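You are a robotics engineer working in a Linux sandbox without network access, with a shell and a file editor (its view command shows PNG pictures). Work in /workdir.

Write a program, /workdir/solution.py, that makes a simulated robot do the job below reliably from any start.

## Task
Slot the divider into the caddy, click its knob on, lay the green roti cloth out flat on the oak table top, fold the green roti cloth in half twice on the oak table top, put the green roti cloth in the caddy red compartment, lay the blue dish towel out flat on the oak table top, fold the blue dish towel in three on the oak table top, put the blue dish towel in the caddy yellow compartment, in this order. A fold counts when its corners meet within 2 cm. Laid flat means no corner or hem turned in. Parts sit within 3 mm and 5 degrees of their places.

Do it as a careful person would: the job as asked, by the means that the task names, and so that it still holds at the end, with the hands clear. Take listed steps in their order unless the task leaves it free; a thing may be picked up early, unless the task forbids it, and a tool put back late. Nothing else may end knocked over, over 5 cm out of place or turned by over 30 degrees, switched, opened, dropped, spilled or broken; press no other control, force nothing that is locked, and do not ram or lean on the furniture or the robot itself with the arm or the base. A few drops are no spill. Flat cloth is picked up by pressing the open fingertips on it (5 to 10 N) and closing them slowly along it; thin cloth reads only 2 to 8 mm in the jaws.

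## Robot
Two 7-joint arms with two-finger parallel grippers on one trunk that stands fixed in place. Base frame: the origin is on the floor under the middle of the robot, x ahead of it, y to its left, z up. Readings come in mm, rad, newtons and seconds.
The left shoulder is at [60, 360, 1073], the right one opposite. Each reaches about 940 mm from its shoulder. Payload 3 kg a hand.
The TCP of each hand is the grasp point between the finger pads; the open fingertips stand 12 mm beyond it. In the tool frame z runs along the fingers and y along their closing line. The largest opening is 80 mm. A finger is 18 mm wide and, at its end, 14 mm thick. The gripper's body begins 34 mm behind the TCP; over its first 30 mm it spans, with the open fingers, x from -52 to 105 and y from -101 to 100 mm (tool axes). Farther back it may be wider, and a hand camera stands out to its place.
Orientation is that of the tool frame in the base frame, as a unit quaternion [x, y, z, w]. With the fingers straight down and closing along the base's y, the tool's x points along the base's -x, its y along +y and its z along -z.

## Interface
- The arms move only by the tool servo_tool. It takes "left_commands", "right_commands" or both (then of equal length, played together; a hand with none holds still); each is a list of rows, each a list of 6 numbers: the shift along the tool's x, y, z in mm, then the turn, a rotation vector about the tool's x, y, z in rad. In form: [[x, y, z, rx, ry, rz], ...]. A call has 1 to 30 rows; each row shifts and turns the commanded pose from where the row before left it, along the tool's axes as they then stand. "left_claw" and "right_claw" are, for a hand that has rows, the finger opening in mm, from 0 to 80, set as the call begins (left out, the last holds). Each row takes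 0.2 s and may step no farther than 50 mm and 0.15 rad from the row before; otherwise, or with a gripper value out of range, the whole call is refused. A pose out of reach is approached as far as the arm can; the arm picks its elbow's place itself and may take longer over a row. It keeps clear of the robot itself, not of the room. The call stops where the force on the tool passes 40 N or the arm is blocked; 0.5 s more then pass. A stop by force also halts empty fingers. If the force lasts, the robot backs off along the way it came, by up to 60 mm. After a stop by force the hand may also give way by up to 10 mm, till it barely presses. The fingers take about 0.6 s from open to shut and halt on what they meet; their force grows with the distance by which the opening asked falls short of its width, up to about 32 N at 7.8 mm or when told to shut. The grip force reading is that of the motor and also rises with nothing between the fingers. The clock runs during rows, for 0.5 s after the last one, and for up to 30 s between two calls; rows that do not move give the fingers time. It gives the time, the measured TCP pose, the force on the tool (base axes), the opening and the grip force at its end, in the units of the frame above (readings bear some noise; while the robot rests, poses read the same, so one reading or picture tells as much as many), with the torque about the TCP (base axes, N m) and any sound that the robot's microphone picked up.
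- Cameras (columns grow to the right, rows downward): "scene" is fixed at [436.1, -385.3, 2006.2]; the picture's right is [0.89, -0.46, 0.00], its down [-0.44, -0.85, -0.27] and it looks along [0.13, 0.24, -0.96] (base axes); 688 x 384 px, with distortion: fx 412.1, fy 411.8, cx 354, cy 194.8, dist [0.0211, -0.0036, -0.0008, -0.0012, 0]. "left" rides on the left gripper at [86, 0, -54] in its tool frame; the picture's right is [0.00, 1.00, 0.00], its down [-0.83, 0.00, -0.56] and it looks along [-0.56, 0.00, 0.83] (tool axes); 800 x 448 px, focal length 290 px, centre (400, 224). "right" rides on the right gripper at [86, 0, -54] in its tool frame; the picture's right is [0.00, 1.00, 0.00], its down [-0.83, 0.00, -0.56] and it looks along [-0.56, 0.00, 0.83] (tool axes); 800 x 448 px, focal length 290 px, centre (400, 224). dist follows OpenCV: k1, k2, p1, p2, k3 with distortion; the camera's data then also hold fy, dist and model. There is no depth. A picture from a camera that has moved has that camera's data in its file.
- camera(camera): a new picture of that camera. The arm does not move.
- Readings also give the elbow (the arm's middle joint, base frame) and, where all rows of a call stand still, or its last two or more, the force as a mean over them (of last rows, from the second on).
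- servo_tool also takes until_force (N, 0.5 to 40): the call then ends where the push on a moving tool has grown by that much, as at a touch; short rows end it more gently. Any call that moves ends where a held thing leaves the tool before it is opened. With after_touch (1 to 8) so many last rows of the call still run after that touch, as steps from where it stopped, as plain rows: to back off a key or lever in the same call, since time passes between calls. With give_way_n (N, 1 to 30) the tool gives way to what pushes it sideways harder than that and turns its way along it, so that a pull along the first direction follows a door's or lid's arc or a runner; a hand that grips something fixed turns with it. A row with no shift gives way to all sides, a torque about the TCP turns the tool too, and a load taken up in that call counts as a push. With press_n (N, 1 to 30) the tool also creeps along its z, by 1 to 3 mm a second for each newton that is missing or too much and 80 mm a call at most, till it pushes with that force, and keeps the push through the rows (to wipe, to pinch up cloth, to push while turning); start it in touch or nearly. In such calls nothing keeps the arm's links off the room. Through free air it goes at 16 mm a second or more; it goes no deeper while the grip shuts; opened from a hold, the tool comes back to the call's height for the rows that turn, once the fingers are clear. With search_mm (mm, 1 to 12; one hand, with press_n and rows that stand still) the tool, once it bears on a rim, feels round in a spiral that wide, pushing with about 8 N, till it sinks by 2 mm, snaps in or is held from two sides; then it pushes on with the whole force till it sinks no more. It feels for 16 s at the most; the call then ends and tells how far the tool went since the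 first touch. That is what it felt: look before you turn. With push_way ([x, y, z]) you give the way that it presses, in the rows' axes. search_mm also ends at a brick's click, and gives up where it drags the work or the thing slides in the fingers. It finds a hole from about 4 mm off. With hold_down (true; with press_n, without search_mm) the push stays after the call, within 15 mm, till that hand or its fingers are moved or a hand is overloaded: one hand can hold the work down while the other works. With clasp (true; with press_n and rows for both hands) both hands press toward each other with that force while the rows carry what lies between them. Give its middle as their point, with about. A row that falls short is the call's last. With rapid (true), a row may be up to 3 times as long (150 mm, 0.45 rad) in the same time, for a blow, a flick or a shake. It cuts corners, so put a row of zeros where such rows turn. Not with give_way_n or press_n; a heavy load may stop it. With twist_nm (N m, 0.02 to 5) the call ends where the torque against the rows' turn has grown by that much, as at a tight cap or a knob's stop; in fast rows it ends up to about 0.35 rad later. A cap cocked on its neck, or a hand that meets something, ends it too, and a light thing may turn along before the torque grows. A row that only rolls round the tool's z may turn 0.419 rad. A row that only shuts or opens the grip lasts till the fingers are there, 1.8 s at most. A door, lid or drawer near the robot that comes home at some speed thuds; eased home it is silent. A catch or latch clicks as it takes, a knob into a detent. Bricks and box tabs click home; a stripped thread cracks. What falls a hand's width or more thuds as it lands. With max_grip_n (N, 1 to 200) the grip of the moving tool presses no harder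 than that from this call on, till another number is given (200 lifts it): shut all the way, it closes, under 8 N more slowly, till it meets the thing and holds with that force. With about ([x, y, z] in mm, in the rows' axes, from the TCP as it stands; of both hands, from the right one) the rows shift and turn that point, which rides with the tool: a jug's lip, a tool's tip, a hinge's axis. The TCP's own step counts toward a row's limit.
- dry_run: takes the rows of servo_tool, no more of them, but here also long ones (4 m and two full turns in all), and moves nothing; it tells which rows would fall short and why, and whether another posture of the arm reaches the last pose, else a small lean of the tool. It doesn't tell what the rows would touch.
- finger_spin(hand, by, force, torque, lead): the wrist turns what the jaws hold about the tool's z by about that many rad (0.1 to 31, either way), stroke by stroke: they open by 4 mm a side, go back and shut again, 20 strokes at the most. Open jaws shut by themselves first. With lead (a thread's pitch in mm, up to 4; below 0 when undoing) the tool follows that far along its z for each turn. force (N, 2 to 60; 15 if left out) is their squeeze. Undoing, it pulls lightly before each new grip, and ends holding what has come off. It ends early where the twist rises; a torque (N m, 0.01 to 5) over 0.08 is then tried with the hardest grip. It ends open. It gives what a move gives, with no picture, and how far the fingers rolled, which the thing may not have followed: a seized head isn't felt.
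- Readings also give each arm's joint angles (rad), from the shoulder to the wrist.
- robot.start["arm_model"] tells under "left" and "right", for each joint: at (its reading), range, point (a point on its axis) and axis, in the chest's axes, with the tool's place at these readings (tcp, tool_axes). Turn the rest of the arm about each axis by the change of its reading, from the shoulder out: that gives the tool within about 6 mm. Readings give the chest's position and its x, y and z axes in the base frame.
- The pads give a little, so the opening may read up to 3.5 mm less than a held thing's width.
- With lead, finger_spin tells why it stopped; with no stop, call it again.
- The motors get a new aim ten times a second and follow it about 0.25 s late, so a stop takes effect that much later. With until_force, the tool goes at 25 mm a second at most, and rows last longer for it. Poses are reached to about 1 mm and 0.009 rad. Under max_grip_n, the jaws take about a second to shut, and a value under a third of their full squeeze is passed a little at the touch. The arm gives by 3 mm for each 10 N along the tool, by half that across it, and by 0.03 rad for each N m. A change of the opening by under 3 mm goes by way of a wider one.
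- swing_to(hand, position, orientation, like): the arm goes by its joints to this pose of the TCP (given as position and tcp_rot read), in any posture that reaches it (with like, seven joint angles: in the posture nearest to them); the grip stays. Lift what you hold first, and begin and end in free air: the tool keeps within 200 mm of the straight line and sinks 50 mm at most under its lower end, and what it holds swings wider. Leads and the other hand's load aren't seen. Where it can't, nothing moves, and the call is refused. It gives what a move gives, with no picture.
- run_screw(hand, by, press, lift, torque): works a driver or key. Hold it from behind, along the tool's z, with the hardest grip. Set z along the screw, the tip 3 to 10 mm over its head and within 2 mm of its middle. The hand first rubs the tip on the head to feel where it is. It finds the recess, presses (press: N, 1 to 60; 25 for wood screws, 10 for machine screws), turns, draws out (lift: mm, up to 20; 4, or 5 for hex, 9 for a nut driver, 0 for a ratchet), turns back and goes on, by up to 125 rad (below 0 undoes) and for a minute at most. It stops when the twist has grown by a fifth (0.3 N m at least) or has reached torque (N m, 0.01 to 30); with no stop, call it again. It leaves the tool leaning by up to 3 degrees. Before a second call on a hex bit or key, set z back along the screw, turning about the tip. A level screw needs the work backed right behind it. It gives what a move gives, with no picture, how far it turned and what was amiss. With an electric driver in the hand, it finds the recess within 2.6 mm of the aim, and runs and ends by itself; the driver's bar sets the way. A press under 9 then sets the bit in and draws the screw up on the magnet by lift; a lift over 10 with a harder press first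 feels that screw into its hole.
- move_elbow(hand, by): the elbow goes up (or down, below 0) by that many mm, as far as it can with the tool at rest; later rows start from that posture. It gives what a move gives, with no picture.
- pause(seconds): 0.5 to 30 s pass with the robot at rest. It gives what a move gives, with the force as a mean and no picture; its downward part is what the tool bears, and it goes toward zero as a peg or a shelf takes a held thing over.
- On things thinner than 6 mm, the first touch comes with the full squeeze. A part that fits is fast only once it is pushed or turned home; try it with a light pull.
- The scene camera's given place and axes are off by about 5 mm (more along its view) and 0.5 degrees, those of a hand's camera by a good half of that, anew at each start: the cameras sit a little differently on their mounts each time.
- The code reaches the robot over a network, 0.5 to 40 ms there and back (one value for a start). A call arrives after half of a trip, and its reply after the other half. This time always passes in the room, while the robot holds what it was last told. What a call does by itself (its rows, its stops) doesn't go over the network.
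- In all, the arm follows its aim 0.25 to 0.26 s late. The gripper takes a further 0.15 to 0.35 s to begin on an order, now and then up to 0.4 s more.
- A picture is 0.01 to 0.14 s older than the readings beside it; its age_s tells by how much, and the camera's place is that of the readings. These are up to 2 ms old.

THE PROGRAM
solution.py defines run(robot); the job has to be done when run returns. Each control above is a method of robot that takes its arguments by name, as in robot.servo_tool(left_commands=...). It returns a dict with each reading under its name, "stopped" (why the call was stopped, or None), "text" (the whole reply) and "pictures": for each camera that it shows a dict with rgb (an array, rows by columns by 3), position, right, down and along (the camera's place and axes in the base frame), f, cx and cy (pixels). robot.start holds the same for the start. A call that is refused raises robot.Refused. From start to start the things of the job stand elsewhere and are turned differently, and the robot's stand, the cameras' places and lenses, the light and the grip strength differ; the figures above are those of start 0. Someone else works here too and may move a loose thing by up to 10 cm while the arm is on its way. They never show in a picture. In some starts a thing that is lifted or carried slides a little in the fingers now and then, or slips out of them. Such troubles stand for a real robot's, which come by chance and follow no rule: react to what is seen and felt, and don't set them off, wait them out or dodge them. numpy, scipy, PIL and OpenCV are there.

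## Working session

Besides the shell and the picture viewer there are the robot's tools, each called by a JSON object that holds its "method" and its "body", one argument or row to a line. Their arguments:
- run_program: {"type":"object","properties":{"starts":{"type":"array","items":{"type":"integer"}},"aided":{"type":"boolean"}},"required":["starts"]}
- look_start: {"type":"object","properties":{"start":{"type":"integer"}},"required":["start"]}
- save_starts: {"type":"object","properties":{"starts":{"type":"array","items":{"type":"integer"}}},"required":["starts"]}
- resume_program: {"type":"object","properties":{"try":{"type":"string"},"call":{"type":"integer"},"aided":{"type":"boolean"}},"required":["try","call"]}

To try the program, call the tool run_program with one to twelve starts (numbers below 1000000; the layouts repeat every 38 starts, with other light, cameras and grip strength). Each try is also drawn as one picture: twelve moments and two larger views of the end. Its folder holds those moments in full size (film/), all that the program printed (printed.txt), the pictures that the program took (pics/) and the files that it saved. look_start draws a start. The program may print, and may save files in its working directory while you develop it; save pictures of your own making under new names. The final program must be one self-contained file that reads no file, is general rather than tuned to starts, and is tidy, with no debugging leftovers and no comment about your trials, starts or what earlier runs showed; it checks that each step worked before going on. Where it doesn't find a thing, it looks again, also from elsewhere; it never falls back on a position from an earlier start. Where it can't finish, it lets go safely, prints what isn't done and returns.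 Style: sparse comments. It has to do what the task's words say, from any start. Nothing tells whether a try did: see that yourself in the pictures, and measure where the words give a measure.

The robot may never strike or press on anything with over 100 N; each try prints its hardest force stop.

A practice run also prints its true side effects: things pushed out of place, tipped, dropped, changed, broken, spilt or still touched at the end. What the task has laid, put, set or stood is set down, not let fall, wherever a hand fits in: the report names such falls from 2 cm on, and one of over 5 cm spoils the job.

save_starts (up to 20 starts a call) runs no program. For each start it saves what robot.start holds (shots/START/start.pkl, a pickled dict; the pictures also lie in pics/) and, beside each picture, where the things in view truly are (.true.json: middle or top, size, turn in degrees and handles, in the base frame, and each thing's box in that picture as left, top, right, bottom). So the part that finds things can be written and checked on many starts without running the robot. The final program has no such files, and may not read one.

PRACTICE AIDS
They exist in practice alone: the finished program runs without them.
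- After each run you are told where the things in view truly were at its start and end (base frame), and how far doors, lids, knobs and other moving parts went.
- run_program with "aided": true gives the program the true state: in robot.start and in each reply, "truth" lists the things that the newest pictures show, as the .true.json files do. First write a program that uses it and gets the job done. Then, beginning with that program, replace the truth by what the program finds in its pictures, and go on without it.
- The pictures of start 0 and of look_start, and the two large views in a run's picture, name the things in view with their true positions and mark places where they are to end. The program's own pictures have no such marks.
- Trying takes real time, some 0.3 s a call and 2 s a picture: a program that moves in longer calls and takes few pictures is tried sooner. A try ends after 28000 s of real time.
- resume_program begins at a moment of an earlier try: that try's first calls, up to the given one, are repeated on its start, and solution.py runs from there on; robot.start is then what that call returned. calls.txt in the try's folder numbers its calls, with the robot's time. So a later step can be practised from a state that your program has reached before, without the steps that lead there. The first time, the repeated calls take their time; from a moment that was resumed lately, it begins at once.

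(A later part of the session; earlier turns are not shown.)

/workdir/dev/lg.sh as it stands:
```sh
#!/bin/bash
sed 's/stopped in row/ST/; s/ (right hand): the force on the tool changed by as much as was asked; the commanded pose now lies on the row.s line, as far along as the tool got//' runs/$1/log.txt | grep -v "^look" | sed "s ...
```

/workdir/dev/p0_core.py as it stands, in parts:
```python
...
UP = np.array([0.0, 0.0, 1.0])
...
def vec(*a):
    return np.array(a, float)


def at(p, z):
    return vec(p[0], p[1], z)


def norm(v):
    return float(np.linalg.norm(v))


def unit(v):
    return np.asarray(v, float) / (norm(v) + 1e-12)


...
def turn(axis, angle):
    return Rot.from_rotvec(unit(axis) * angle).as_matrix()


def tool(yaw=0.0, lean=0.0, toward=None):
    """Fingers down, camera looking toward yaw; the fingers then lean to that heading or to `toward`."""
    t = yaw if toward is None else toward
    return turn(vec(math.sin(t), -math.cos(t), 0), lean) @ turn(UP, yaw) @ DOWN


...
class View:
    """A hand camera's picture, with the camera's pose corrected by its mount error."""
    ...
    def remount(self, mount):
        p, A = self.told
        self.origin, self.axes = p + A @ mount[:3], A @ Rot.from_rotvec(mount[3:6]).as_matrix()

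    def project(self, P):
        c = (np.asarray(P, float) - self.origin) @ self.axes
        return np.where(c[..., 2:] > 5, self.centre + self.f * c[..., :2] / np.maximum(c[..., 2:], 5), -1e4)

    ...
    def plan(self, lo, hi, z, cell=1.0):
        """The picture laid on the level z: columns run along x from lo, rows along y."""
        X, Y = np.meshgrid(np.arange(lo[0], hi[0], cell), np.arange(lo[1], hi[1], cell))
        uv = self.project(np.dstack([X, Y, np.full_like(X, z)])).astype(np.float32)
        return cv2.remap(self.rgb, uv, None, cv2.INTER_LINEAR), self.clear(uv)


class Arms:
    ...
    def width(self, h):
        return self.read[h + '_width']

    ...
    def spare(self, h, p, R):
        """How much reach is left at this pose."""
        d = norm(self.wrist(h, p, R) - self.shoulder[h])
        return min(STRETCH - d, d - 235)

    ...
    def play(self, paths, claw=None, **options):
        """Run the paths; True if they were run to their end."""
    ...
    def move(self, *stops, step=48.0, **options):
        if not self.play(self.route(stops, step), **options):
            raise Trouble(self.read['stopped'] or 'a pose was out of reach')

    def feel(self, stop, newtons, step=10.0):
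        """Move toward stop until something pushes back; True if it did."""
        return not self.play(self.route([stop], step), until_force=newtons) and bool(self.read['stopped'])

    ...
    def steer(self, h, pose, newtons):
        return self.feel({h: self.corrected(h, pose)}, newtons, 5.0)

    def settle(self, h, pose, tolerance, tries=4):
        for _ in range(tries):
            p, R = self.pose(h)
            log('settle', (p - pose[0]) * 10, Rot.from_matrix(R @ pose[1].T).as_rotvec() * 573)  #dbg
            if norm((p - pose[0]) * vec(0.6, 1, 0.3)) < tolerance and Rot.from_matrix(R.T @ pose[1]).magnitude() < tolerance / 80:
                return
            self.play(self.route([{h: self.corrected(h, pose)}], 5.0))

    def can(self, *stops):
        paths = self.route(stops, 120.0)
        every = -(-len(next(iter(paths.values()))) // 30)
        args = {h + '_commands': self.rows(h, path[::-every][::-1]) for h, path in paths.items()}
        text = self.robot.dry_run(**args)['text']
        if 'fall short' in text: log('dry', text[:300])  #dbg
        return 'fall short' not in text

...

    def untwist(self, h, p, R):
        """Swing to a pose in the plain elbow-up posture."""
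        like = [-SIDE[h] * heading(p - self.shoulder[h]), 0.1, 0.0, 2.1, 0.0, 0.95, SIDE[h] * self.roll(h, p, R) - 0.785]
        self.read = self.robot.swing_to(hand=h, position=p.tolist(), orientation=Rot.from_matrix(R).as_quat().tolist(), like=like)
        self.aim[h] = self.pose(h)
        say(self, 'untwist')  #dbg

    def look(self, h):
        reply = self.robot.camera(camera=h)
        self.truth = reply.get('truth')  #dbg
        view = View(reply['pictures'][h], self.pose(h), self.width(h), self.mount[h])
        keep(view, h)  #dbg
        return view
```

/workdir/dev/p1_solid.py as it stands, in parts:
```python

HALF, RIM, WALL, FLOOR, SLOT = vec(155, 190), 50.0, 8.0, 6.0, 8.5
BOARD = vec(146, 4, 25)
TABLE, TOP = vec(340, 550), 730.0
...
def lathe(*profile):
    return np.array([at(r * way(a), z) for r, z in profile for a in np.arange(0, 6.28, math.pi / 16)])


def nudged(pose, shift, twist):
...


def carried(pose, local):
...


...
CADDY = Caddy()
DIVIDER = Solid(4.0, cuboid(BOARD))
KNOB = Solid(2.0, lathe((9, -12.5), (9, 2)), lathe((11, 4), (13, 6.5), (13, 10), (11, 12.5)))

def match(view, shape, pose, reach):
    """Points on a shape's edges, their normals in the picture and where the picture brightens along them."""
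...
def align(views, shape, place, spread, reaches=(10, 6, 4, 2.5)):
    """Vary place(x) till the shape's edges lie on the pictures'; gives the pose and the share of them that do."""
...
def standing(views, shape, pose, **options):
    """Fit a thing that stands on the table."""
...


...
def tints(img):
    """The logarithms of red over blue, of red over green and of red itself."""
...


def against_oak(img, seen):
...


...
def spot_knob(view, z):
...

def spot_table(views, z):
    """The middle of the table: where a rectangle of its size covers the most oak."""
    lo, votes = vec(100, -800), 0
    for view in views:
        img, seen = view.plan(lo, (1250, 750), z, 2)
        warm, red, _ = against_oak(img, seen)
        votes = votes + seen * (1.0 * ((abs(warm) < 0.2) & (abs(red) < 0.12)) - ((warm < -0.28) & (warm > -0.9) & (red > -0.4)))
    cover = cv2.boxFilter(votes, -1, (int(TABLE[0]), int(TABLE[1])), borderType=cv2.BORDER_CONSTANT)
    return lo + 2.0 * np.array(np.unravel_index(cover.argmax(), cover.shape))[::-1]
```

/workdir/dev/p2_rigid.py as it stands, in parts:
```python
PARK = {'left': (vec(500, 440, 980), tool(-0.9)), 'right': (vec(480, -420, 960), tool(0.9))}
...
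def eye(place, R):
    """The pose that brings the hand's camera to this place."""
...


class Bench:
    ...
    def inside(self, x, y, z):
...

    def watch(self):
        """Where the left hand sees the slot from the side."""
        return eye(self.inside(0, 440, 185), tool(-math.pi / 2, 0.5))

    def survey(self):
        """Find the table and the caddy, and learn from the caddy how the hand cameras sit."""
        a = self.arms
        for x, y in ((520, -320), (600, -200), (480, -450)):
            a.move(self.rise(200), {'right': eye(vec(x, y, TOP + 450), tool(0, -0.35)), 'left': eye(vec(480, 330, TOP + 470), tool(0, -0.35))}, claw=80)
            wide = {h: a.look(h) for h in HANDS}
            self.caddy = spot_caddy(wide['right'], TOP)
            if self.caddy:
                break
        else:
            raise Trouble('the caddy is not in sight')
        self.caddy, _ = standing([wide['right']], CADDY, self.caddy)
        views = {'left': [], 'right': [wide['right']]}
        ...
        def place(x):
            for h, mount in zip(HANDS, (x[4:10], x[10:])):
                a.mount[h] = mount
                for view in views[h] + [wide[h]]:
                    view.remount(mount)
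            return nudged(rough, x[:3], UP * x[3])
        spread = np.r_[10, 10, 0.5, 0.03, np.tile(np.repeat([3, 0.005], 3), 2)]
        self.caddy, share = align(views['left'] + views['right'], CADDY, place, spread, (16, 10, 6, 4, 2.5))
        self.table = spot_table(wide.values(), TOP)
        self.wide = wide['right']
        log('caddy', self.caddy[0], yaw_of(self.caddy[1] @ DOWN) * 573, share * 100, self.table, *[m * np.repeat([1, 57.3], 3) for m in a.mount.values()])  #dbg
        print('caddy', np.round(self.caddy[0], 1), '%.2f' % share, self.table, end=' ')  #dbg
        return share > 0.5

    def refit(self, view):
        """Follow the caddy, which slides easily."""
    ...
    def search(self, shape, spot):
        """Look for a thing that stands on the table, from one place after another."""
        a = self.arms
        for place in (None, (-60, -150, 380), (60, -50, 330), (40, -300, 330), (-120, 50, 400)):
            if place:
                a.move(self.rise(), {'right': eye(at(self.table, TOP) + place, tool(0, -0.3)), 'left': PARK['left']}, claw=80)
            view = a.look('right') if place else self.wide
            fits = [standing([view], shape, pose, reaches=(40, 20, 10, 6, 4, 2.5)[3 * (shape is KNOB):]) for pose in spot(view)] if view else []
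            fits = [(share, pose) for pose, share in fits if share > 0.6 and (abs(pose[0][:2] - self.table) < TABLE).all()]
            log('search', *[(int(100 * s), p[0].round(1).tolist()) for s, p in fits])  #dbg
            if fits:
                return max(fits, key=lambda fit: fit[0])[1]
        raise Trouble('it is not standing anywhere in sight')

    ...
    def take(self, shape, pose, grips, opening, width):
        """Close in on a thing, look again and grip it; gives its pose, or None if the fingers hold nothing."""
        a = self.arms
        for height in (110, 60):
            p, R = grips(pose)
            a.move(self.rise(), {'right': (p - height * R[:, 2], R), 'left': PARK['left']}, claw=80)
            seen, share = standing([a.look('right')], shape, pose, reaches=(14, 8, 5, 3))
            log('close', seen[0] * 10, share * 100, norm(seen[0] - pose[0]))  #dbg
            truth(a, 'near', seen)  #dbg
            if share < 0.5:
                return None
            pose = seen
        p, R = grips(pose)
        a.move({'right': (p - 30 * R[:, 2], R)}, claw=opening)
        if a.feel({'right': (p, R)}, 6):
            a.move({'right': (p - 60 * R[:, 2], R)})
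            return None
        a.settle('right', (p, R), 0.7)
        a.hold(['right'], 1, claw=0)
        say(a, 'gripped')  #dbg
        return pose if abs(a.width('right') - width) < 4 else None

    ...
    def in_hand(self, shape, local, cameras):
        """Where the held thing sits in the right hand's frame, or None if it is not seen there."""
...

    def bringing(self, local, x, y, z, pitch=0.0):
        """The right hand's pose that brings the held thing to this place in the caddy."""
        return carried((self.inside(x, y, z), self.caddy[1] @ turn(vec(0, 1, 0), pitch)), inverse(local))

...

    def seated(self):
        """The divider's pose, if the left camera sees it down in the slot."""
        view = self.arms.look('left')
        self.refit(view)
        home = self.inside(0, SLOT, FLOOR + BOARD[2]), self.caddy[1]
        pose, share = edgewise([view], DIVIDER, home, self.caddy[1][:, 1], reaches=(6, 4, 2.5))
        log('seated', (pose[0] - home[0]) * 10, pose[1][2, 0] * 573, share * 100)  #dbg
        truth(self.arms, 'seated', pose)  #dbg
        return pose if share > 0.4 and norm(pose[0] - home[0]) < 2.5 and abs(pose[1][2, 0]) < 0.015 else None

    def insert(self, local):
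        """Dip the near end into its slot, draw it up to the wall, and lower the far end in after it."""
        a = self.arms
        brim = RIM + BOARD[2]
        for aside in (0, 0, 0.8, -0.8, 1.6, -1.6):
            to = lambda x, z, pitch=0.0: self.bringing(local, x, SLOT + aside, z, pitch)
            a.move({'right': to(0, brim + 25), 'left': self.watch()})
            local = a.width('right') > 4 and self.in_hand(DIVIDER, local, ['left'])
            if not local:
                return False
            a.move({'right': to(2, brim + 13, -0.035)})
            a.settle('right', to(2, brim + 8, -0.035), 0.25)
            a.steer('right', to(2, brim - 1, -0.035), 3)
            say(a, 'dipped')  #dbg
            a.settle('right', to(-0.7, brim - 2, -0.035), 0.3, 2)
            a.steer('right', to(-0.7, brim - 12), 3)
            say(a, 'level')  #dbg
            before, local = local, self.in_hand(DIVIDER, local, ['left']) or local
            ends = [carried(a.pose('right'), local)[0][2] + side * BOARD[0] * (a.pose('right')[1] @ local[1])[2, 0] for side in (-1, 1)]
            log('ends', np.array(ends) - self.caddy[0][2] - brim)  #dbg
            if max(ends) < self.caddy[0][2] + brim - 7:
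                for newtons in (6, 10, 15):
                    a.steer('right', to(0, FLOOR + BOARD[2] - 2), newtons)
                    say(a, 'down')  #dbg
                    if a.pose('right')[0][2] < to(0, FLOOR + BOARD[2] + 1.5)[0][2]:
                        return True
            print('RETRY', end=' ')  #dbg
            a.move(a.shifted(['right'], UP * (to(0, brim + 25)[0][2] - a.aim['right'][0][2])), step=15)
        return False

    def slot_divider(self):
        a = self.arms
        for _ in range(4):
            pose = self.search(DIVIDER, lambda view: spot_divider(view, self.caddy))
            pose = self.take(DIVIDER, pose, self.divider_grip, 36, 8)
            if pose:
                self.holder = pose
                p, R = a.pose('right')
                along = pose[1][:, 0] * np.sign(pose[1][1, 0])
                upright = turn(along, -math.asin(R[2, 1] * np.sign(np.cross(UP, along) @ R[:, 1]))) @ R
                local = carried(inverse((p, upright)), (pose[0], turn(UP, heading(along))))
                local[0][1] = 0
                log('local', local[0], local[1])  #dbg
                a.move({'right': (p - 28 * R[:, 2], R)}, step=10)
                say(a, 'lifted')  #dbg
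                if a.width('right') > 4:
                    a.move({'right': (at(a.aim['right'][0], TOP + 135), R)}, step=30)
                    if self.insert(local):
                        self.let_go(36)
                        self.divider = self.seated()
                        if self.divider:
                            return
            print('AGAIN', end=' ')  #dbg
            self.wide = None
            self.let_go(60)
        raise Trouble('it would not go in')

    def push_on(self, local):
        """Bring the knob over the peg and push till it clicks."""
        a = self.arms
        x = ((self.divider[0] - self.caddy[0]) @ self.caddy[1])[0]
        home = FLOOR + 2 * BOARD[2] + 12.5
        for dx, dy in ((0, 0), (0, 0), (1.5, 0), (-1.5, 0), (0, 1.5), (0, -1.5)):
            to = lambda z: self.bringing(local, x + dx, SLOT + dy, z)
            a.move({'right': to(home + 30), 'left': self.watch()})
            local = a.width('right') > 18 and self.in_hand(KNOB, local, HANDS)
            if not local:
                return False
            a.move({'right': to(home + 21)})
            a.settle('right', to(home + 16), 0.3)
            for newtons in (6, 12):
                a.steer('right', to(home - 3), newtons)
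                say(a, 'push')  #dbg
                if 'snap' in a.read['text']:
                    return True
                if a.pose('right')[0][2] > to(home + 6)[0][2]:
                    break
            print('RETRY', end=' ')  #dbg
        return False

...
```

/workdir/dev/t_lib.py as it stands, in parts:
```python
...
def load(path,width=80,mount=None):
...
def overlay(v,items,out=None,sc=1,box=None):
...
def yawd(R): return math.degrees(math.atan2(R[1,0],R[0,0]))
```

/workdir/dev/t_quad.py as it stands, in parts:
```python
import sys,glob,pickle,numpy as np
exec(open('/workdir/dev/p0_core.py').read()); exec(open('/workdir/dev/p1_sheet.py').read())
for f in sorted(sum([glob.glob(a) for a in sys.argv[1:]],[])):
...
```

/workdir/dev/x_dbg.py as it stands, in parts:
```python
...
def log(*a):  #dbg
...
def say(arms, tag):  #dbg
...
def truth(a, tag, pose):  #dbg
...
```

```bash
cd /workdir; for s in 41 38 57; do echo == $s; dev/lg.sh 015_start$s | grep -v "linen caddy\|holder\|knob\|settle\|refit\|ended\|dipped\|^local" | tail -n +$([ $s = 41 ] && echo 38 || echo 1) | head -42; done
```

```text
== 41
level t 65.7 ["ST 3"] ('r', [581.0, -370.7, 808.4], [0.3, 1.4, -0.6], 7.6)
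in hand [6.1, -0.0, 154.3] moved [3.3, 0.0, -0.2] [-0.0, -1.0, 0.0] 87.7
   true held caddy divider [579.0, -371.0, 799.0] -90.0 1 [768.0, 831.0]
   mine held [579.2, -370.6, 793.1] 0.0
ends [-11.8, -10.6]
down t 68.1 ["ST 7"] ('r', [581.4, -370.5, 776.0], [0.7, 0.8, -0.1], 7.6)
seated [-41.1, -0.1, 3.5] 2.8 86.4
   true seated caddy divider [579.0, -371.0, 767.0] -90.0 0 [736.0, 798.0]
   mine seated [575.7, -369.4, 760.6] 0.1
search
search (65, [670.2, -371.1, 760.3])
close [7333.7, -3708.6, 7602.9] 35.2 63.2
   true near caddy divider [579.0, -371.0, 767.0] -90.0 0 [736.0, 798.0]
   mine near [733.4, -370.9, 760.3] -179.8
search
search
== 38
caddy [530.7, -377.6, 728.9] -2.9 99.8 [676.0, -26.0] [1.4, 1.8, 3.6, 0.2, -0.4, 0.1] [1.0, -4.0, 0.7, 0.0, -0.5, 0.6]
search (93, [791.0, -329.0, 759.9])
close [7901.5, -3276.1, 7598.5] 64.5 1.6
   true near caddy divider [790.0, -328.0, 767.0] -12.0 0 [736.0, 798.0]
   mine near [790.2, -327.6, 759.9] 77.7
close [7900.6, -3276.7, 7598.5] 67.2 0.1
   true near caddy divider [790.0, -328.0, 767.0] -12.0 0 [736.0, 798.0]
   mine near [790.1, -327.7, 759.9] 77.8
gripped t 21.5 [] ('r', [789.7, -327.3, 775.3], [0.1, -0.6, 0.8], 7.6)
lifted t 22.6 [] ('r', [789.3, -327.2, 803.6], [-0.1, 0.1, -1.1], 7.6)
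in hand [0.2, 0.0, 151.6] moved [-2.6, 0.0, -2.9] [-0.0, -1.3, 0.0] 61.2
   true held caddy divider [529.0, -370.0, 836.0] -90.0 0 [804.0, 868.0]
   mine held [529.7, -369.8, 829.1] -0.3
level t 34.0 [] ('r', [529.9, -369.7, 806.6], [0.3, -2.6, -0.2], 7.6)
in hand [-4.0, 0.0, 149.7] moved [-4.2, 0.0, -1.9] [0.0, 1.2, -0.0] 86.6
   true held caddy divider [530.0, -370.0, 798.0] -90.0 0 [766.0, 830.0]
   mine held [530.2, -369.6, 791.6] -0.5
ends [-11.7, -12.7]
down t 36.4 ["ST 7"] ('r', [530.7, -368.8, 775.2], [-0.3, -0.6, -0.2], 7.6)
seated [-42.3, 0.3, 5.7] 1.5 78.4
   true seated caddy divider [530.0, -369.0, 767.0] -90.0 0 [736.0, 798.0]
   mine seated [526.8, -368.6, 760.4] -0.4
search
search (64, [600.0, -369.0, 759.9])
close [5999.9, -3694.9, 7598.5] 73.4 0.5
   true near caddy divider [530.0, -369.0, 767.0] -90.0 0 [736.0, 798.0]
   mine near [600.0, -369.5, 759.9] 179.5
close [6000.2, -3695.1, 7598.5] 66.1 0.0
   true near caddy divider [530.0, -369.0, 767.0] -90.0 0 [736.0, 798.0]
   mine near [600.0, -369.5, 759.9] 179.5
gripped t 58.0 [] ('r', [600.1, -369.4, 775.4], [-0.8, -0.9, -0.4], 8.0)
lifted t 59.0 [] ('r', [600.6, -368.7, 802.9], [0.7, -0.9, -1.9], 8.0)
in hand [5.8, 0.0, 148.3] moved [7.6, 0.0, -7.1] [-0.0, -0.8, 0.0] 71.9
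   true held caddy divider [601.0, -368.0, 835.0] 90.0 0 [803.0, 867.0]
   mine held [530.9, -367.9, 829.1] -0.0
level t 72.7 [] ('r', [531.0, -369.1, 807.8], [0.3, 0.3, 0.1], 8.0)
in hand [65.5, 0.0, 160.0] moved [59.7, 0.0, 11.7] [0.0, -38.9, 0.0] 62.4
   true held caddy divider [601.0, -369.0, 805.0] 90.0 5 [762.0, 848.0]
   mine held [524.6, -369.1, 791.7] -0.4
ends [-24.2, 0.0]
in hand [71.7, 0.0, 156.8] moved [6.2, 0.0, -3.2] [-0.0, 2.2, -0.0] 48.1
   true held caddy divider [609.0, -368.0, 835.0] 90.0 0 [804.0, 867.0]
== 57
caddy [530.1, -377.9, 728.6] 1.7 95.7 [672.0, -20.0] [2.1, -1.2, -3.1, 0.2, 0.2, -0.1] [-1.3, -2.5, 1.2, -0.2, 0.1, 0.3]
search (94, [882.5, -228.9, 759.6])
close [8827.4, -2307.1, 7595.8] 75.8 1.9
   true near caddy divider [883.0, -230.0, 767.0] 27.0 0 [736.0, 798.0]
   mine near [882.7, -230.7, 759.6] 117.4
close [8833.3, -2305.0, 7595.8] 76.1 0.6
   true near caddy divider [883.0, -230.0, 767.0] 27.0 0 [736.0, 798.0]
   mine near [883.3, -230.5, 759.6] 117.4
gripped t 25.5 [] ('r', [876.9, -217.5, 778.2], [1.4, -1.3, 3.3], 7.5)
lifted t 26.8 [] ('r', [866.3, -215.1, 804.3], [-0.2, 1.1, -1.5], 7.4)
in hand [102.8, 0.0, 206.3] moved [-2.3, 0.0, -5.0] [-0.0, -2.5, -0.0] 46.6
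   true held caddy divider [530.0, -368.0, 838.0] -90.0 0 [807.0, 870.0]
   mine held [530.0, -368.0, 829.6] 0.2
level t 39.0 ["ST 3"] ('r', [543.6, -369.1, 816.0], [0.1, -0.6, -0.6], 7.5)
in hand [95.5, -0.0, 190.3] moved [-7.3, -0.0, -16.0] [-0.0, -13.4, -0.0] 66.5
   true held caddy divider [530.0, -369.0, 806.0] -90.0 3 [769.0, 844.0]
   mine held [530.8, -369.2, 799.0] 0.2
ends [-11.2, 2.0]
in hand [92.1, -0.0, 189.4] moved [-3.5, -0.0, -1.0] [-0.0, -0.1, 0.0] 58.5
   true held caddy divider [530.0, -371.0, 835.0] -90.0 1 [802.0, 868.0]
   mine held [530.1, -370.6, 828.2] 0.3
level t 48.1 [] ('r', [543.2, -369.5, 808.1], [0.4, 0.2, -0.6], 7.4)
in hand [94.7, -0.0, 188.0] moved [2.6, 0.0, -1.3] [-0.0, -0.2, 0.0] 86.1
   true held caddy divider [529.0, -370.0, 799.0] -90.0 0 [767.0, 831.0]
   mine held [529.7, -369.5, 792.0] 0.2
ends [-10.9, -12.3]
down t 50.2 [] ('r', [543.7, -369.8, 776.1], [-1.2, 0.3, -0.8], 7.5)
seated [-42.1, -0.1, -10.9] 0.3 67.0
   true seated caddy divider [530.0, -370.0, 767.0] -90.0 0 [736.0, 798.0]
   mine seated [526.2, -368.6, 758.5] 0.2
search
search (88, [534.4, -370.5, 759.6])
close [5297.6, -3702.4, 7595.8] 71.2 4.6
   true near caddy divider [530.0, -370.0, 767.0] -90.0 0 [736.0, 798.0]
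   mine near [529.8, -370.2, 759.6] 180.0
close [5298.8, -3684.7, 7595.8] 59.0 1.8
   true near caddy divider [530.0, -370.0, 767.0] -90.0 0 [736.0, 798.0]
   mine near [529.9, -368.5, 759.6] 180.0
gripped t 72.8 [] ('r', [530.2, -368.5, 775.0], [-0.1, -0.8, 0.2], 7.6)
lifted t 73.9 [] ('r', [530.8, -369.9, 803.9], [-0.3, 2.1, -2.0], 7.6)
in hand [0.4, -0.0, 145.2] moved [3.3, -0.0, -9.0] [0.0, 0.4, -0.0] 54.5
   true held caddy divider [530.0, -369.0, 836.0] 91.0 0 [804.0, 869.0]
```

```bash
cd /workdir; cat >> dev/t_lib.py <<'E'
def looks(run):
    """All views of a run, in order, as the program had them."""
    pk=sorted(glob.glob(f'/workdir/runs/{run}/k*.pkl')); pics=sorted(p for p in glob.glob(f'/workdir/runs/{run}/pics/*.png') if '/000_' not in p)
    out=[]
    for k,p in zip(pk,pics):
        v=View.__new__(View); v.__dict__=pickle.load(open(k,'rb')); v.path=p; v.hand=k[:-4].split('_')[-1]; assert v.hand in p
        v.rgb=cv2.imread(p)[:,:,::-1].copy(); out.append(v)
    return out
E
ls runs/015_start41/pics | head -30 | tr '\n' ' '; cat > /tmp/t.py <<'E'
exec(open('/workdir/dev/t_lib.py').read())
vs=looks('015_start41')
cv2.imwrite('view/a.png',np.vstack([np.hstack([v.rgb[:,:,::-1] for v in vs[k:k+2]]) for k in (0,2,4,8)])[:,:])
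E
python /tmp/t.py
```

```text
000_left.json 000_left.png 000_right.json 000_right.png 000_scene.json 000_scene.png 002_left.json 002_left.png 003_right.json 003_right.png 006_left.json 006_left.png 007_right.json 007_right.png 009_left.json 009_left.png 010_right.json 010_right.png 013_right.json 013_right.png 015_right.json 015_right.png 025_left.json 025_left.png 036_left.json 036_left.png 039_left.json 039_left.png 051_left.json 051_left.png 
```

View /workdir/view/a.png

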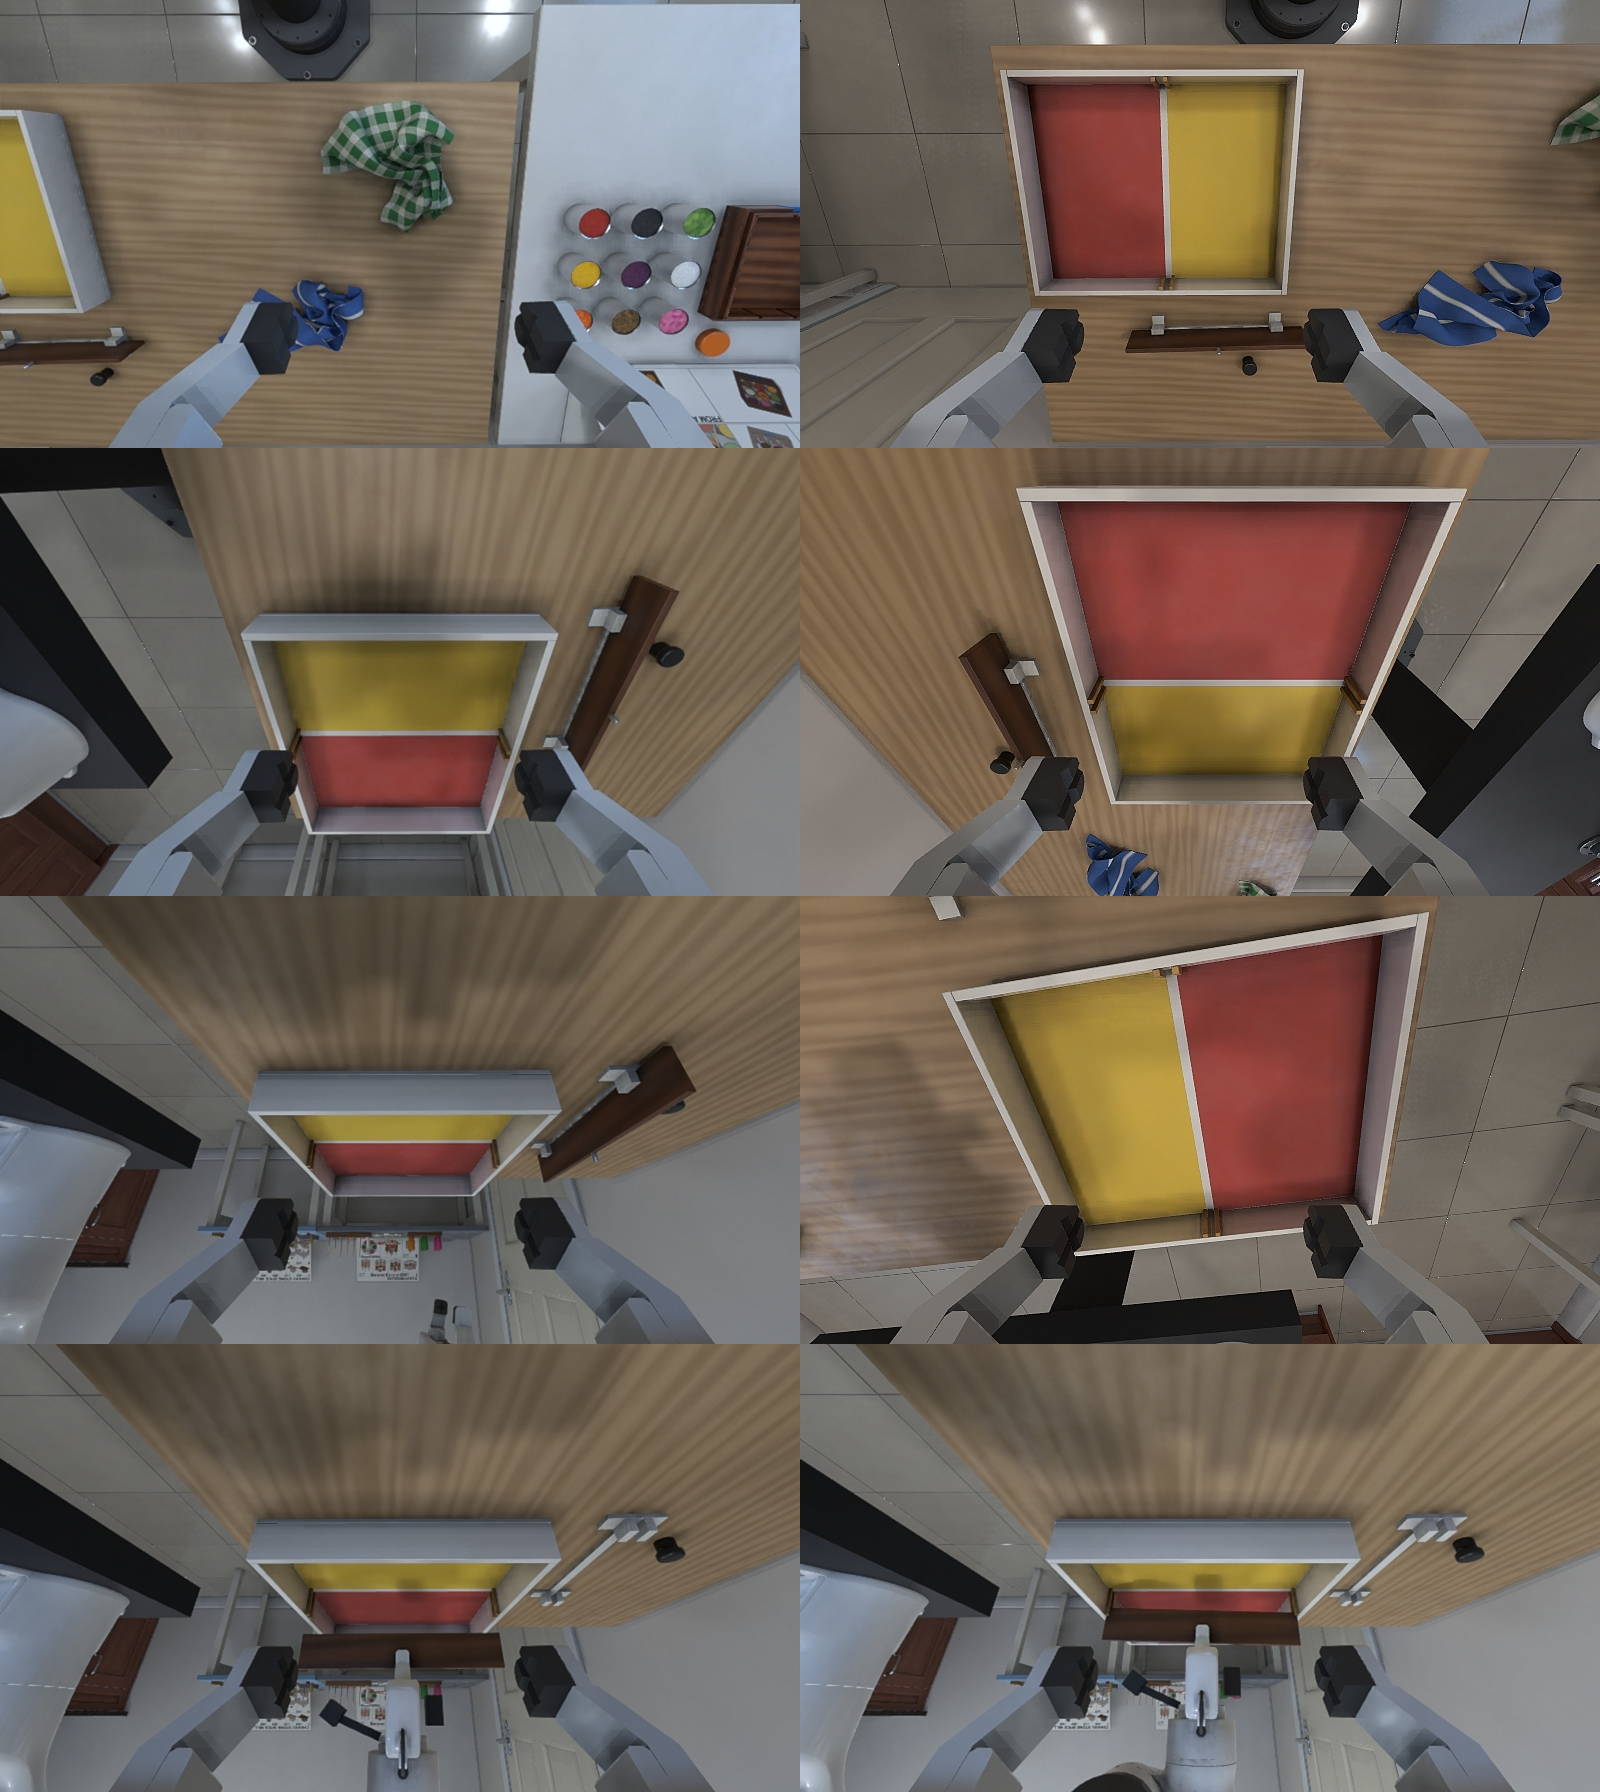

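```bash
cd /workdir; cat > /tmp/t.py <<'E'
exec(open('/workdir/dev/t_lib.py').read())
for run,c in (('015_start38',(530,-378)),('015_start41',(580,-378)),('015_start44',(530,-378)),('015_start57',(530,-378))):
    vs=looks(run)[1:6]
    def place(x):
        for v in vs: v.remount(x[4:10] if v.hand=='left' else x[10:16])
        return nudged((at(c,730),np.eye(3)),x[:3],UP*x[3])
    for sz in (0.01,3):
      pose,sh=align(vs,CADDY,place,np.r_[10,10,sz,.03,np.tile(np.repeat([3,.005],3),2)],(16,10,6,4,2.5))
      res={}
      for v in vs:
        P,n,uv,_=match(v,CADDY,pose,2.5); r=((v.project(pose[0]+P@pose[1].T)-uv)*n).sum(1)
        key=np.where(P[:,2]<10,1000+P[:,1],np.where(np.isin(abs(P[:,0]),(155,147)),P[:,0],P[:,1]))
        for k in np.unique(key): res.setdefault(float(k),[]).append(round(float(np.median(r[key==k])),1))
      print(run,pose[0],yawd(pose[1]),sh)
    print(res)
    # free model
    marks=[match(v,CADDY,pose,2.5) for v in vs]
    def mis(x):
        p,R=place(x); o=[]
        for v,(P,n,uv,_) in zip(vs,marks):
            Q=P.copy(); fl=P[:,2]<10; Q[fl,2]+=x[16]; Q[fl,1]+=x[17]; Q[~fl,2]+=x[18]; 
            o.append(((v.project(p+Q@R.T)-uv)*n).sum(1)+x[19]+x[20]*fl)
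        return np.concatenate(o+[0.5*x/np.r_[10,10,.001,.03,np.tile(np.repeat([3,.005],3),2),5,5,5,5,5]])
    r=optimize.least_squares(mis,np.zeros(21),loss='soft_l1',f_scale=.3,x_scale=np.r_[10,10,.001,.03,np.tile(np.repeat([3,.005],3),2),5,5,5,5,5]); print('free',r.x[:2],r.x[3]*57.3,r.x[16:])
E
python /tmp/t.py
```

```text
015_start38 [ 530.73 -377.7   730.  ] -0.41073642408548444 0.9982198486871384
015_start38 [ 530.73 -377.63  728.83] -0.28520474492600323 0.9982198486871384
{-190.0: [-0.1, -0.3, 0.0, 0.2, -0.4], -182.0: [0.0, 0.3, -0.1, 1.0, 0.1], -155.0: [-0.2, -0.0, 0.1, -0.1, -0.3], -147.0: [-0.1, -0.6, -0.3, -0.0, 0.2], 147.0: [0.0, 0.1, -0.0, -0.0, 0.2], 155.0: [0.0, -0.1, 0.0, 0.1, 0.0], 182.0: [-0.2, -0.2, -0.1, 0.1, -0.4], 190.0: [0.0, 0.3, 0.1, 0.2, 0.0], 1003.5: [0.5, 0.3, 0.2, 0.6, 0.4], 1013.5: [-0.3, -0.3, -0.0, -0.1, -0.1]}
free [0.66 0.48] -0.3017628301945365 [-0.88 -0.58 -1.34  0.   -0.13]
015_start41 [ 579.84 -377.97  730.  ] 0.036387328557798485 0.9724106739032112
015_start41 [ 579.84 -377.92  729.24] 0.14476914919764505 0.9724106739032112
{-190.0: [-0.2, 0.1, -0.4, 0.3, -0.5], -182.0: [0.0, 0.5, -0.2, 1.4, 0.1], -155.0: [-0.2, -0.1, 0.1, -0.0, -0.3], -147.0: [-0.3, -0.3, -0.4, 0.2, 0.1], 147.0: [0.0, 0.0, -0.2, 0.3, -0.2], 155.0: [-0.2, 0.1, -0.0, 0.0, -0.1], 182.0: [-0.2, 0.1, -0.2, 0.1, -0.4], 190.0: [-0.1, 0.5, 0.2, 0.4, -0.0], 1003.5: [0.5, 0.6, -0.2, 0.6, 0.4], 1013.5: [-0.4, -0.4, -0.2, 0.1, -0.3]}
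free [-0.23  0.23] 0.152550899390116 [-0.47 -0.67 -1.14  0.01 -0.08]
015_start44 [ 529.87 -377.72  730.  ] -0.04040892127949415 0.9769809650287737
015_start44 [ 529.86 -377.64  728.48] 0.12022057700016316 0.9783089862771137
{-190.0: [-0.2, 0.3, 0.4, 0.4, -0.3], -182.0: [0.1, 0.4, 0.3, 1.6, -0.1], -155.0: [-0.2, -0.1, -0.2, 0.1, -0.0], -147.0: [-0.1, -0.1, -0.0, 0.3, -0.1], 147.0: [0.1, -0.0, -0.1, 0.6, -0.1], 155.0: [-0.0, 0.5, 0.1, -0.1, -0.1], 182.0: [-0.2, 0.0, 0.3, 0.1, -0.3], 190.0: [0.1, 0.0, 0.3, 0.3, 0.0], 1003.5: [0.4, 0.7, 0.1, 0.6, 0.5], 1013.5: [-0.1, -0.0, 0.1, 0.4, -0.2]}
free [-0.19  0.44] 0.09002506826524728 [-1.3  -0.48 -1.78 -0.05 -0.19]
015_start57 [ 530.09 -377.98  730.  ] -0.007041216957197394 0.956078083407276
015_start57 [ 530.07 -377.89  728.56] 0.16904315266839604 0.9565217391304348
{-190.0: [-0.2, 0.1, 1.3, 0.2, -0.3], -182.0: [0.0, 0.4, 0.1, 1.3, -0.1], -155.0: [-0.2, -0.1, -0.2, -0.1, -0.1], -147.0: [-0.2, -0.3, -0.1, 0.2, 0.0], 147.0: [0.1, 0.1, -0.1, 0.3, 1.4], 155.0: [0.0, 0.2, 0.0, 0.1, 0.1], 182.0: [-0.2, -0.0, -0.1, 0.1, -0.4], 190.0: [0.1, 0.1, 0.2, 0.2, 0.1], 1003.5: [0.5, 0.6, 0.2, 0.5, 0.4], 1013.5: [-0.2, -0.3, -0.0, 0.1, -0.1]}
free [-0.04  0.2 ] 0.16402030985131014 [-1.35 -0.58 -1.89 -0.05 -0.12]
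```

```bash
cd /workdir; python - <<'E'
p='dev/p1_solid.py'; s=open(p).read()
s=s.replace("vec(155, 190), 50.0, 8.0, 6.0, 8.5","vec(155, 190), 48.7, 8.0, 5.5, 8.0")
s=s.replace('''def spot_table(views, z):''','''def spot_table(views, caddy):''').replace("view.plan(lo, (1250, 750), z, 2)","view.plan(lo, (1250, 750), TOP, 2)")
s=s.replace('''    cover = cv2.boxFilter''','''    (x0, y0), (x1, y1) = (np.int32((caddy[0][:2] + side * (HALF + 60) - lo) / 2).clip(0) for side in (-1, 1))
    votes[y0:y1, x0:x1] = votes[y0:y1, x0:x1].clip(0)
    cover = cv2.boxFilter''')
open(p,'w').write(s)
p='dev/p2_rigid.py'; s=open(p).read()
s=s.replace("spot_table(wide.values(), TOP)","spot_table(wide.values(), self.caddy)")
s=s.replace("eye(self.inside(0, 440, 185), tool(-math.pi / 2, 0.5))","eye(self.inside(0, 440, 185), tool(-math.pi / 2, 0.62))")
s=s.replace("'right': eye(vec(x, y, TOP + 450), tool(0, -0.35))","'right': eye(vec(x, y, TOP + 450), tool(0, -0.25))")
s=s.replace('''{'right': eye(at(self.table, TOP) + place, tool(0, -0.3)), 'left': PARK['left']}''','''{'right': a.nearer('right', *eye(at(self.table, TOP) + place, tool(0, -0.15))), 'left': PARK['left']}''')
s=s.replace("for place in (None, (-60, -150, 380), (60, -50, 330), (40, -300, 330), (-120, 50, 400)):","for place in (None, (-60, -100, 360), (20, -300, 330), (0, 0, 300), (-180, 50, 400)):")
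s=s.replace('''if share > 0.6 and (abs(pose[0][:2] - self.table) < TABLE).all()]''','''if share > 0.6 and (abs(pose[0][:2] - self.table) < TABLE).all()
                    and (shape is KNOB or (abs(pose[0] - self.caddy[0])[:2] > HALF).any())]''')
i=s.index("    def seated(self):"); j=s.index("    def slot_divider(self):")
s=s[:i]+'''    def seated(self):
        """Whether the left camera sees the divider down in the slot."""
        view = self.arms.look('left')
        self.refit(view)
        home = self.inside(0, SLOT, FLOOR + BOARD[2]), self.caddy[1]
        pose, share = align([view], DIVIDER, lambda x: nudged(home, UP * x[0], home[1][:, 1] * x[1]), vec(8, 0.1), (6, 4, 2.5))
        log('seated', (pose[0] - home[0]) * 10, pose[1][2, 0] * 573, share * 100)  #dbg
        truth(self.arms, 'seated', pose)  #dbg
        return share > 0.4 and norm(pose[0] - home[0]) < 2.5 and abs(pose[1][2, 0]) < 0.015

    def insert(self, local):
        """Work the near end in between its ribs, draw it up to the wall, then work the far end in."""
        a = self.arms
        sway = np.tile([0, 0.5, 1, 0.5, 0, -0.5, -1, -0.5], 2)
        for attempt in range(6):
            def to(x, near, far, near_aside=0.0, far_aside=0.0):
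                slant = turn(UP, (far_aside - near_aside) / (2 * BOARD[0])) @ turn(vec(0, 1, 0), (near - far) / (2 * BOARD[0]))
                return self.bringing(local, x, SLOT + (near_aside + far_aside) / 2, RIM + BOARD[2] + (near + far) / 2, slant)
            a.move({'right': to(0, 20, 20), 'left': self.watch()})
            local = a.width('right') > 4 and self.in_hand(DIVIDER, local, ['left'])
            if not local:
                return False
            wide = 2.5 + 0.5 * attempt
            a.move({'right': to(2.2, 6, 12)}, {'right': to(2.2, -2, 5)}, step=6)
            a.play({'right': [to(2.2, z, 5, y, y) for z, y in zip(np.linspace(-3, -11, 16), wide * sway)]
                    + [to(x, -11, 5) for x in (2.2, 0.5, -1.2)] + [to(-1.2, -11, z) for z in (2, -1)]}, until_force=20)
            say(a, 'dipped')  #dbg
            a.play({'right': [to(-1, -12, z, 0, y) for z, y in zip(np.linspace(-3, -12, 16), (wide + 0.5) * sway)] + [to(0, -14, -14)]}, until_force=20)
            say(a, 'level')  #dbg
            local = self.in_hand(DIVIDER, local, ['left']) or local
            p, R = carried(a.pose('right'), local)
            log('ends', p[2] + vec(-1, 1) * BOARD[0] * R[2, 0] - self.inside(0, 0, RIM + BOARD[2])[2])  #dbg
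            if p[2] + BOARD[0] * abs(R[2, 0]) < self.inside(0, 0, RIM + BOARD[2] - 8)[2]:
                bottom = to(0, FLOOR - RIM, FLOOR - RIM)
                for newtons in (6, 10, 15):
                    a.feel({'right': (bottom[0] - 2 * UP, bottom[1])}, newtons, 5)
                    say(a, 'down')  #dbg
                    if a.pose('right')[0][2] < bottom[0][2] + 2.5:
                        return True
            print('RETRY', end=' ')  #dbg
        return False

'''+s[j:]
s=s.replace('''    def bringing(self, local, x, y, z, pitch=0.0):''','''    def bringing(self, local, x, y, z, slant=np.eye(3)):''').replace("self.caddy[1] @ turn(vec(0, 1, 0), pitch))","self.caddy[1] @ slant)")
s=s.replace('''                        self.divider = self.seated()
                        if self.divider:
''','''                        if self.seated():
''')
s=s.replace('''        x = ((self.divider[0] - self.caddy[0]) @ self.caddy[1])[0]
''','').replace("self.bringing(local, x + dx,","self.bringing(local, dx,")
s=s.replace('''            a.move({'right': to(home + 21)})
            a.settle('right', to(home + 16), 0.3)
''','''            a.move({'right': to(home + 16)}, step=6)
''')
s=s.replace('''        a.settle('right', (p, R), 0.7)
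''','''        a.steer('right', (p, R), 6)
''')
open(p,'w').write(s)
p='dev/p0_core.py'; s=open(p).read()
i=s.index("    def settle("); j=s.index("    def can(")
s=s[:i]+s[j:]
s=s.replace('''    def untwist(''','''    def nearer(self, h, p, R):
        """The pose, drawn toward the middle of the hand's reach as far as need be."""
        home = self.shoulder[h] + vec(500, 0, 0)
        while self.spare(h, p, R) < 12 and norm((home - p)[:2]) > 20:
            p = p + at(10 * unit((home - p)[:2]), 0)
        return p, R

    def untwist(''')
open(p,'w').write(s)
E
cat > /tmp/t.py <<'E'
exec(open('/workdir/dev/t_lib.py').read())
for run,c in (('015_start38',(530,-378)),('015_start41',(580,-378)),('015_start44',(530,-378)),('015_start57',(530,-378))):
    vs=looks(run)
    cad=(at(c,730),np.eye(3))
    print(spot_table(vs[:2],cad))
    ks={'015_start38':(767,-152),'015_start41':(891,-233),'015_start44':(576,-91),'015_start57':(671,-124)}[run]
    print([ (p[0],standing([vs[1]],KNOB,p)) [0] for p in spot_knob(vs[1],730)], [(standing([vs[1]],KNOB,p)[1]) for p in spot_knob(vs[1],730)])
    if run=='015_start41':
        vv=[vs[6],vs[7]]; k,sh=standing(vv,KNOB,(at(ks,742.5),np.eye(3))); print(k[0],sh); a=[overlay(v,[(KNOB,k)],sc=6,box=250) for v in vv]
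    if run=='015_start38':
        vv=[vs[6],vs[7]]; k,sh=standing(vv,KNOB,(at(ks,742.5),np.eye(3))); print(k[0],sh); b=[overlay(v,[(KNOB,k)],sc=6,box=250) for v in vv]
cv2.imwrite('view/a.png',np.hstack(a+b))
E
python /tmp/t.py
```

```text
[676. -36.]
[array([753.44, 215.63, 742.5 ])] [np.float64(0.36904761904761907)]
[ 767.98 -153.54  742.5 ] 0.9764705882352941
[722. -38.]
[array([489.29, 220.3 , 742.5 ]), array([ 898.2 , -232.84,  742.5 ])] [np.float64(0.5384615384615384), np.float64(1.0)]
[ 890.9  -232.97  742.5 ] 0.958041958041958
[672. -42.]
[array([742.62, 163.28, 742.5 ])] [np.float64(0.35714285714285715)]
[674. -42.]
[array([727.38, 130.85, 742.5 ]), array([ 673.47, -121.2 ,  742.5 ]), array([537.52, 224.33, 742.5 ]), array([556.55, 256.75, 742.5 ]), array([559.13, 202.97, 742.5 ])] [np.float64(0.47619047619047616), np.float64(1.0), np.float64(0.5348837209302325), np.float64(0.7142857142857143), np.float64(0.5116279069767442)]
```

View /workdir/view/a.png

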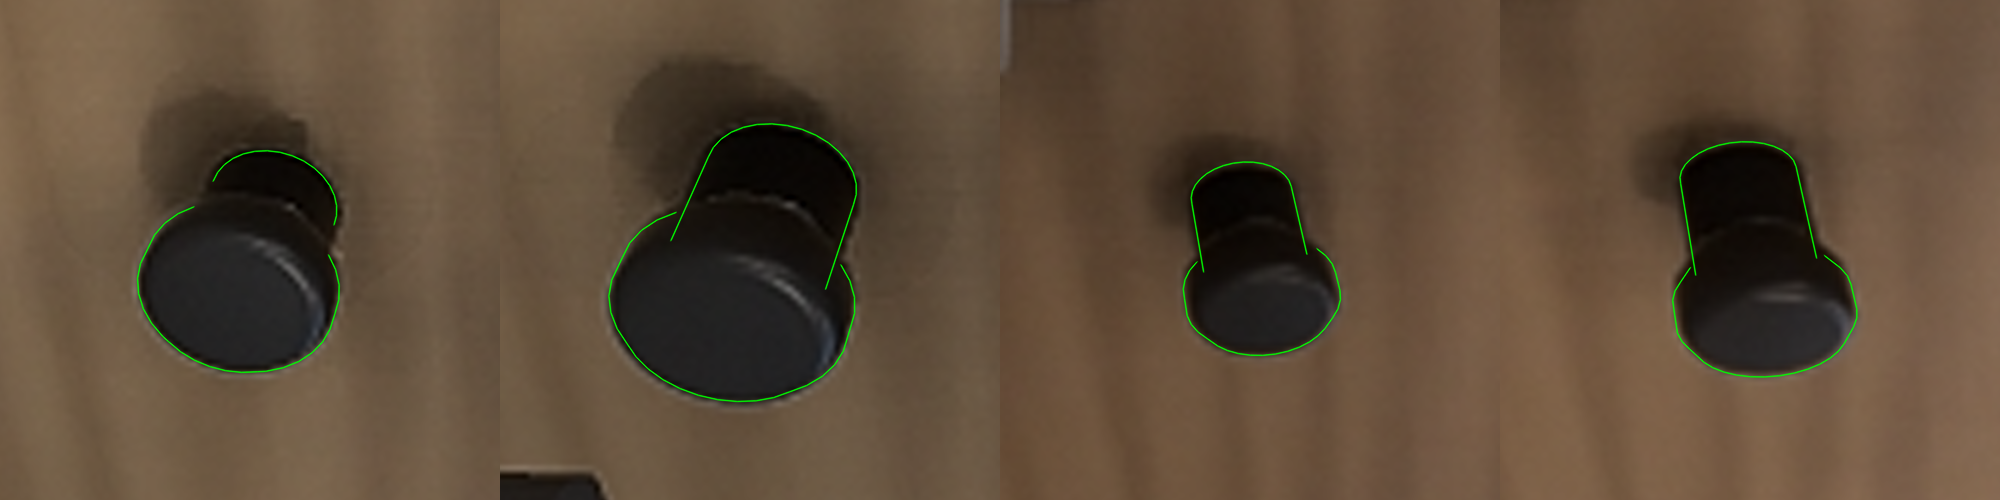

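```bash
cd /workdir; python - <<'E'
p='dev/p1_solid.py'; s=open(p).read()
s=s.replace("lathe((11, 4), (13, 6.5), (13, 10), (11, 12.5))","lathe((12, 1.5), (12.8, 3), (12.8, 10.5), (11.5, 12.5))")
open(p,'w').write(s)
E
cat > /tmp/t.py <<'E'
exec(open('/workdir/dev/t_lib.py').read())
ims=[]
for run,c in (('015_start38',(530,-378)),('015_start41',(580,-378)),('015_start44',(530,-378)),('015_start57',(530,-378))):
    vs=looks(run)
    ks={'015_start38':(767,-152),'015_start41':(891,-233),'015_start44':(576,-91),'015_start57':(671,-124)}[run]
    lo=vec(100,-800); row=[]
    for v in vs[:2]:
        img,seen=v.plan(lo,(1250,750),TOP,2.5)
        warm,red,light=against_oak(img,seen)
        votes=seen * (1.0 * ((abs(warm) < 0.2) & (abs(red) < 0.12)) - ((warm < -0.28) & (warm > -0.9) & (red > -0.4)))
        row+=[img[:,:,::-1],np.dstack([np.uint8(128+100*votes)]*3)]
    ims.append(np.hstack(row))
    img,seen=vs[1].plan(vec(*ks)-6,vec(*ks)+6,744,1.5); i2,s2=vs[1].plan(lo,(1250,750),TOP,2.5)
    print(run,seen.mean(),[np.median(a).round(2) for a in tints(img)],[np.median(a-b).round(2) for a,b in zip(tints(i2),against_oak(i2,s2))])
cv2.imwrite('view/a.png',np.vstack(ims[1:3]))
E
python /tmp/t.py
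```

```text
015_start38 0.0 [np.float32(0.45), np.float32(0.24), np.float32(3.52)] [np.float32(0.56), np.float32(0.26), np.float32(4.83)]
015_start41 1.0 [np.float32(0.04), np.float32(0.04), np.float32(3.62)] [np.float32(0.45), np.float32(0.19), np.float32(4.82)]
015_start44 1.0 [np.float32(0.13), np.float32(0.08), np.float32(3.95)] [np.float32(0.52), np.float32(0.24), np.float32(4.73)]
015_start57 1.0 [np.float32(-0.02), np.float32(0.01), np.float32(3.84)] [np.float32(0.46), np.float32(0.21), np.float32(4.86)]
```

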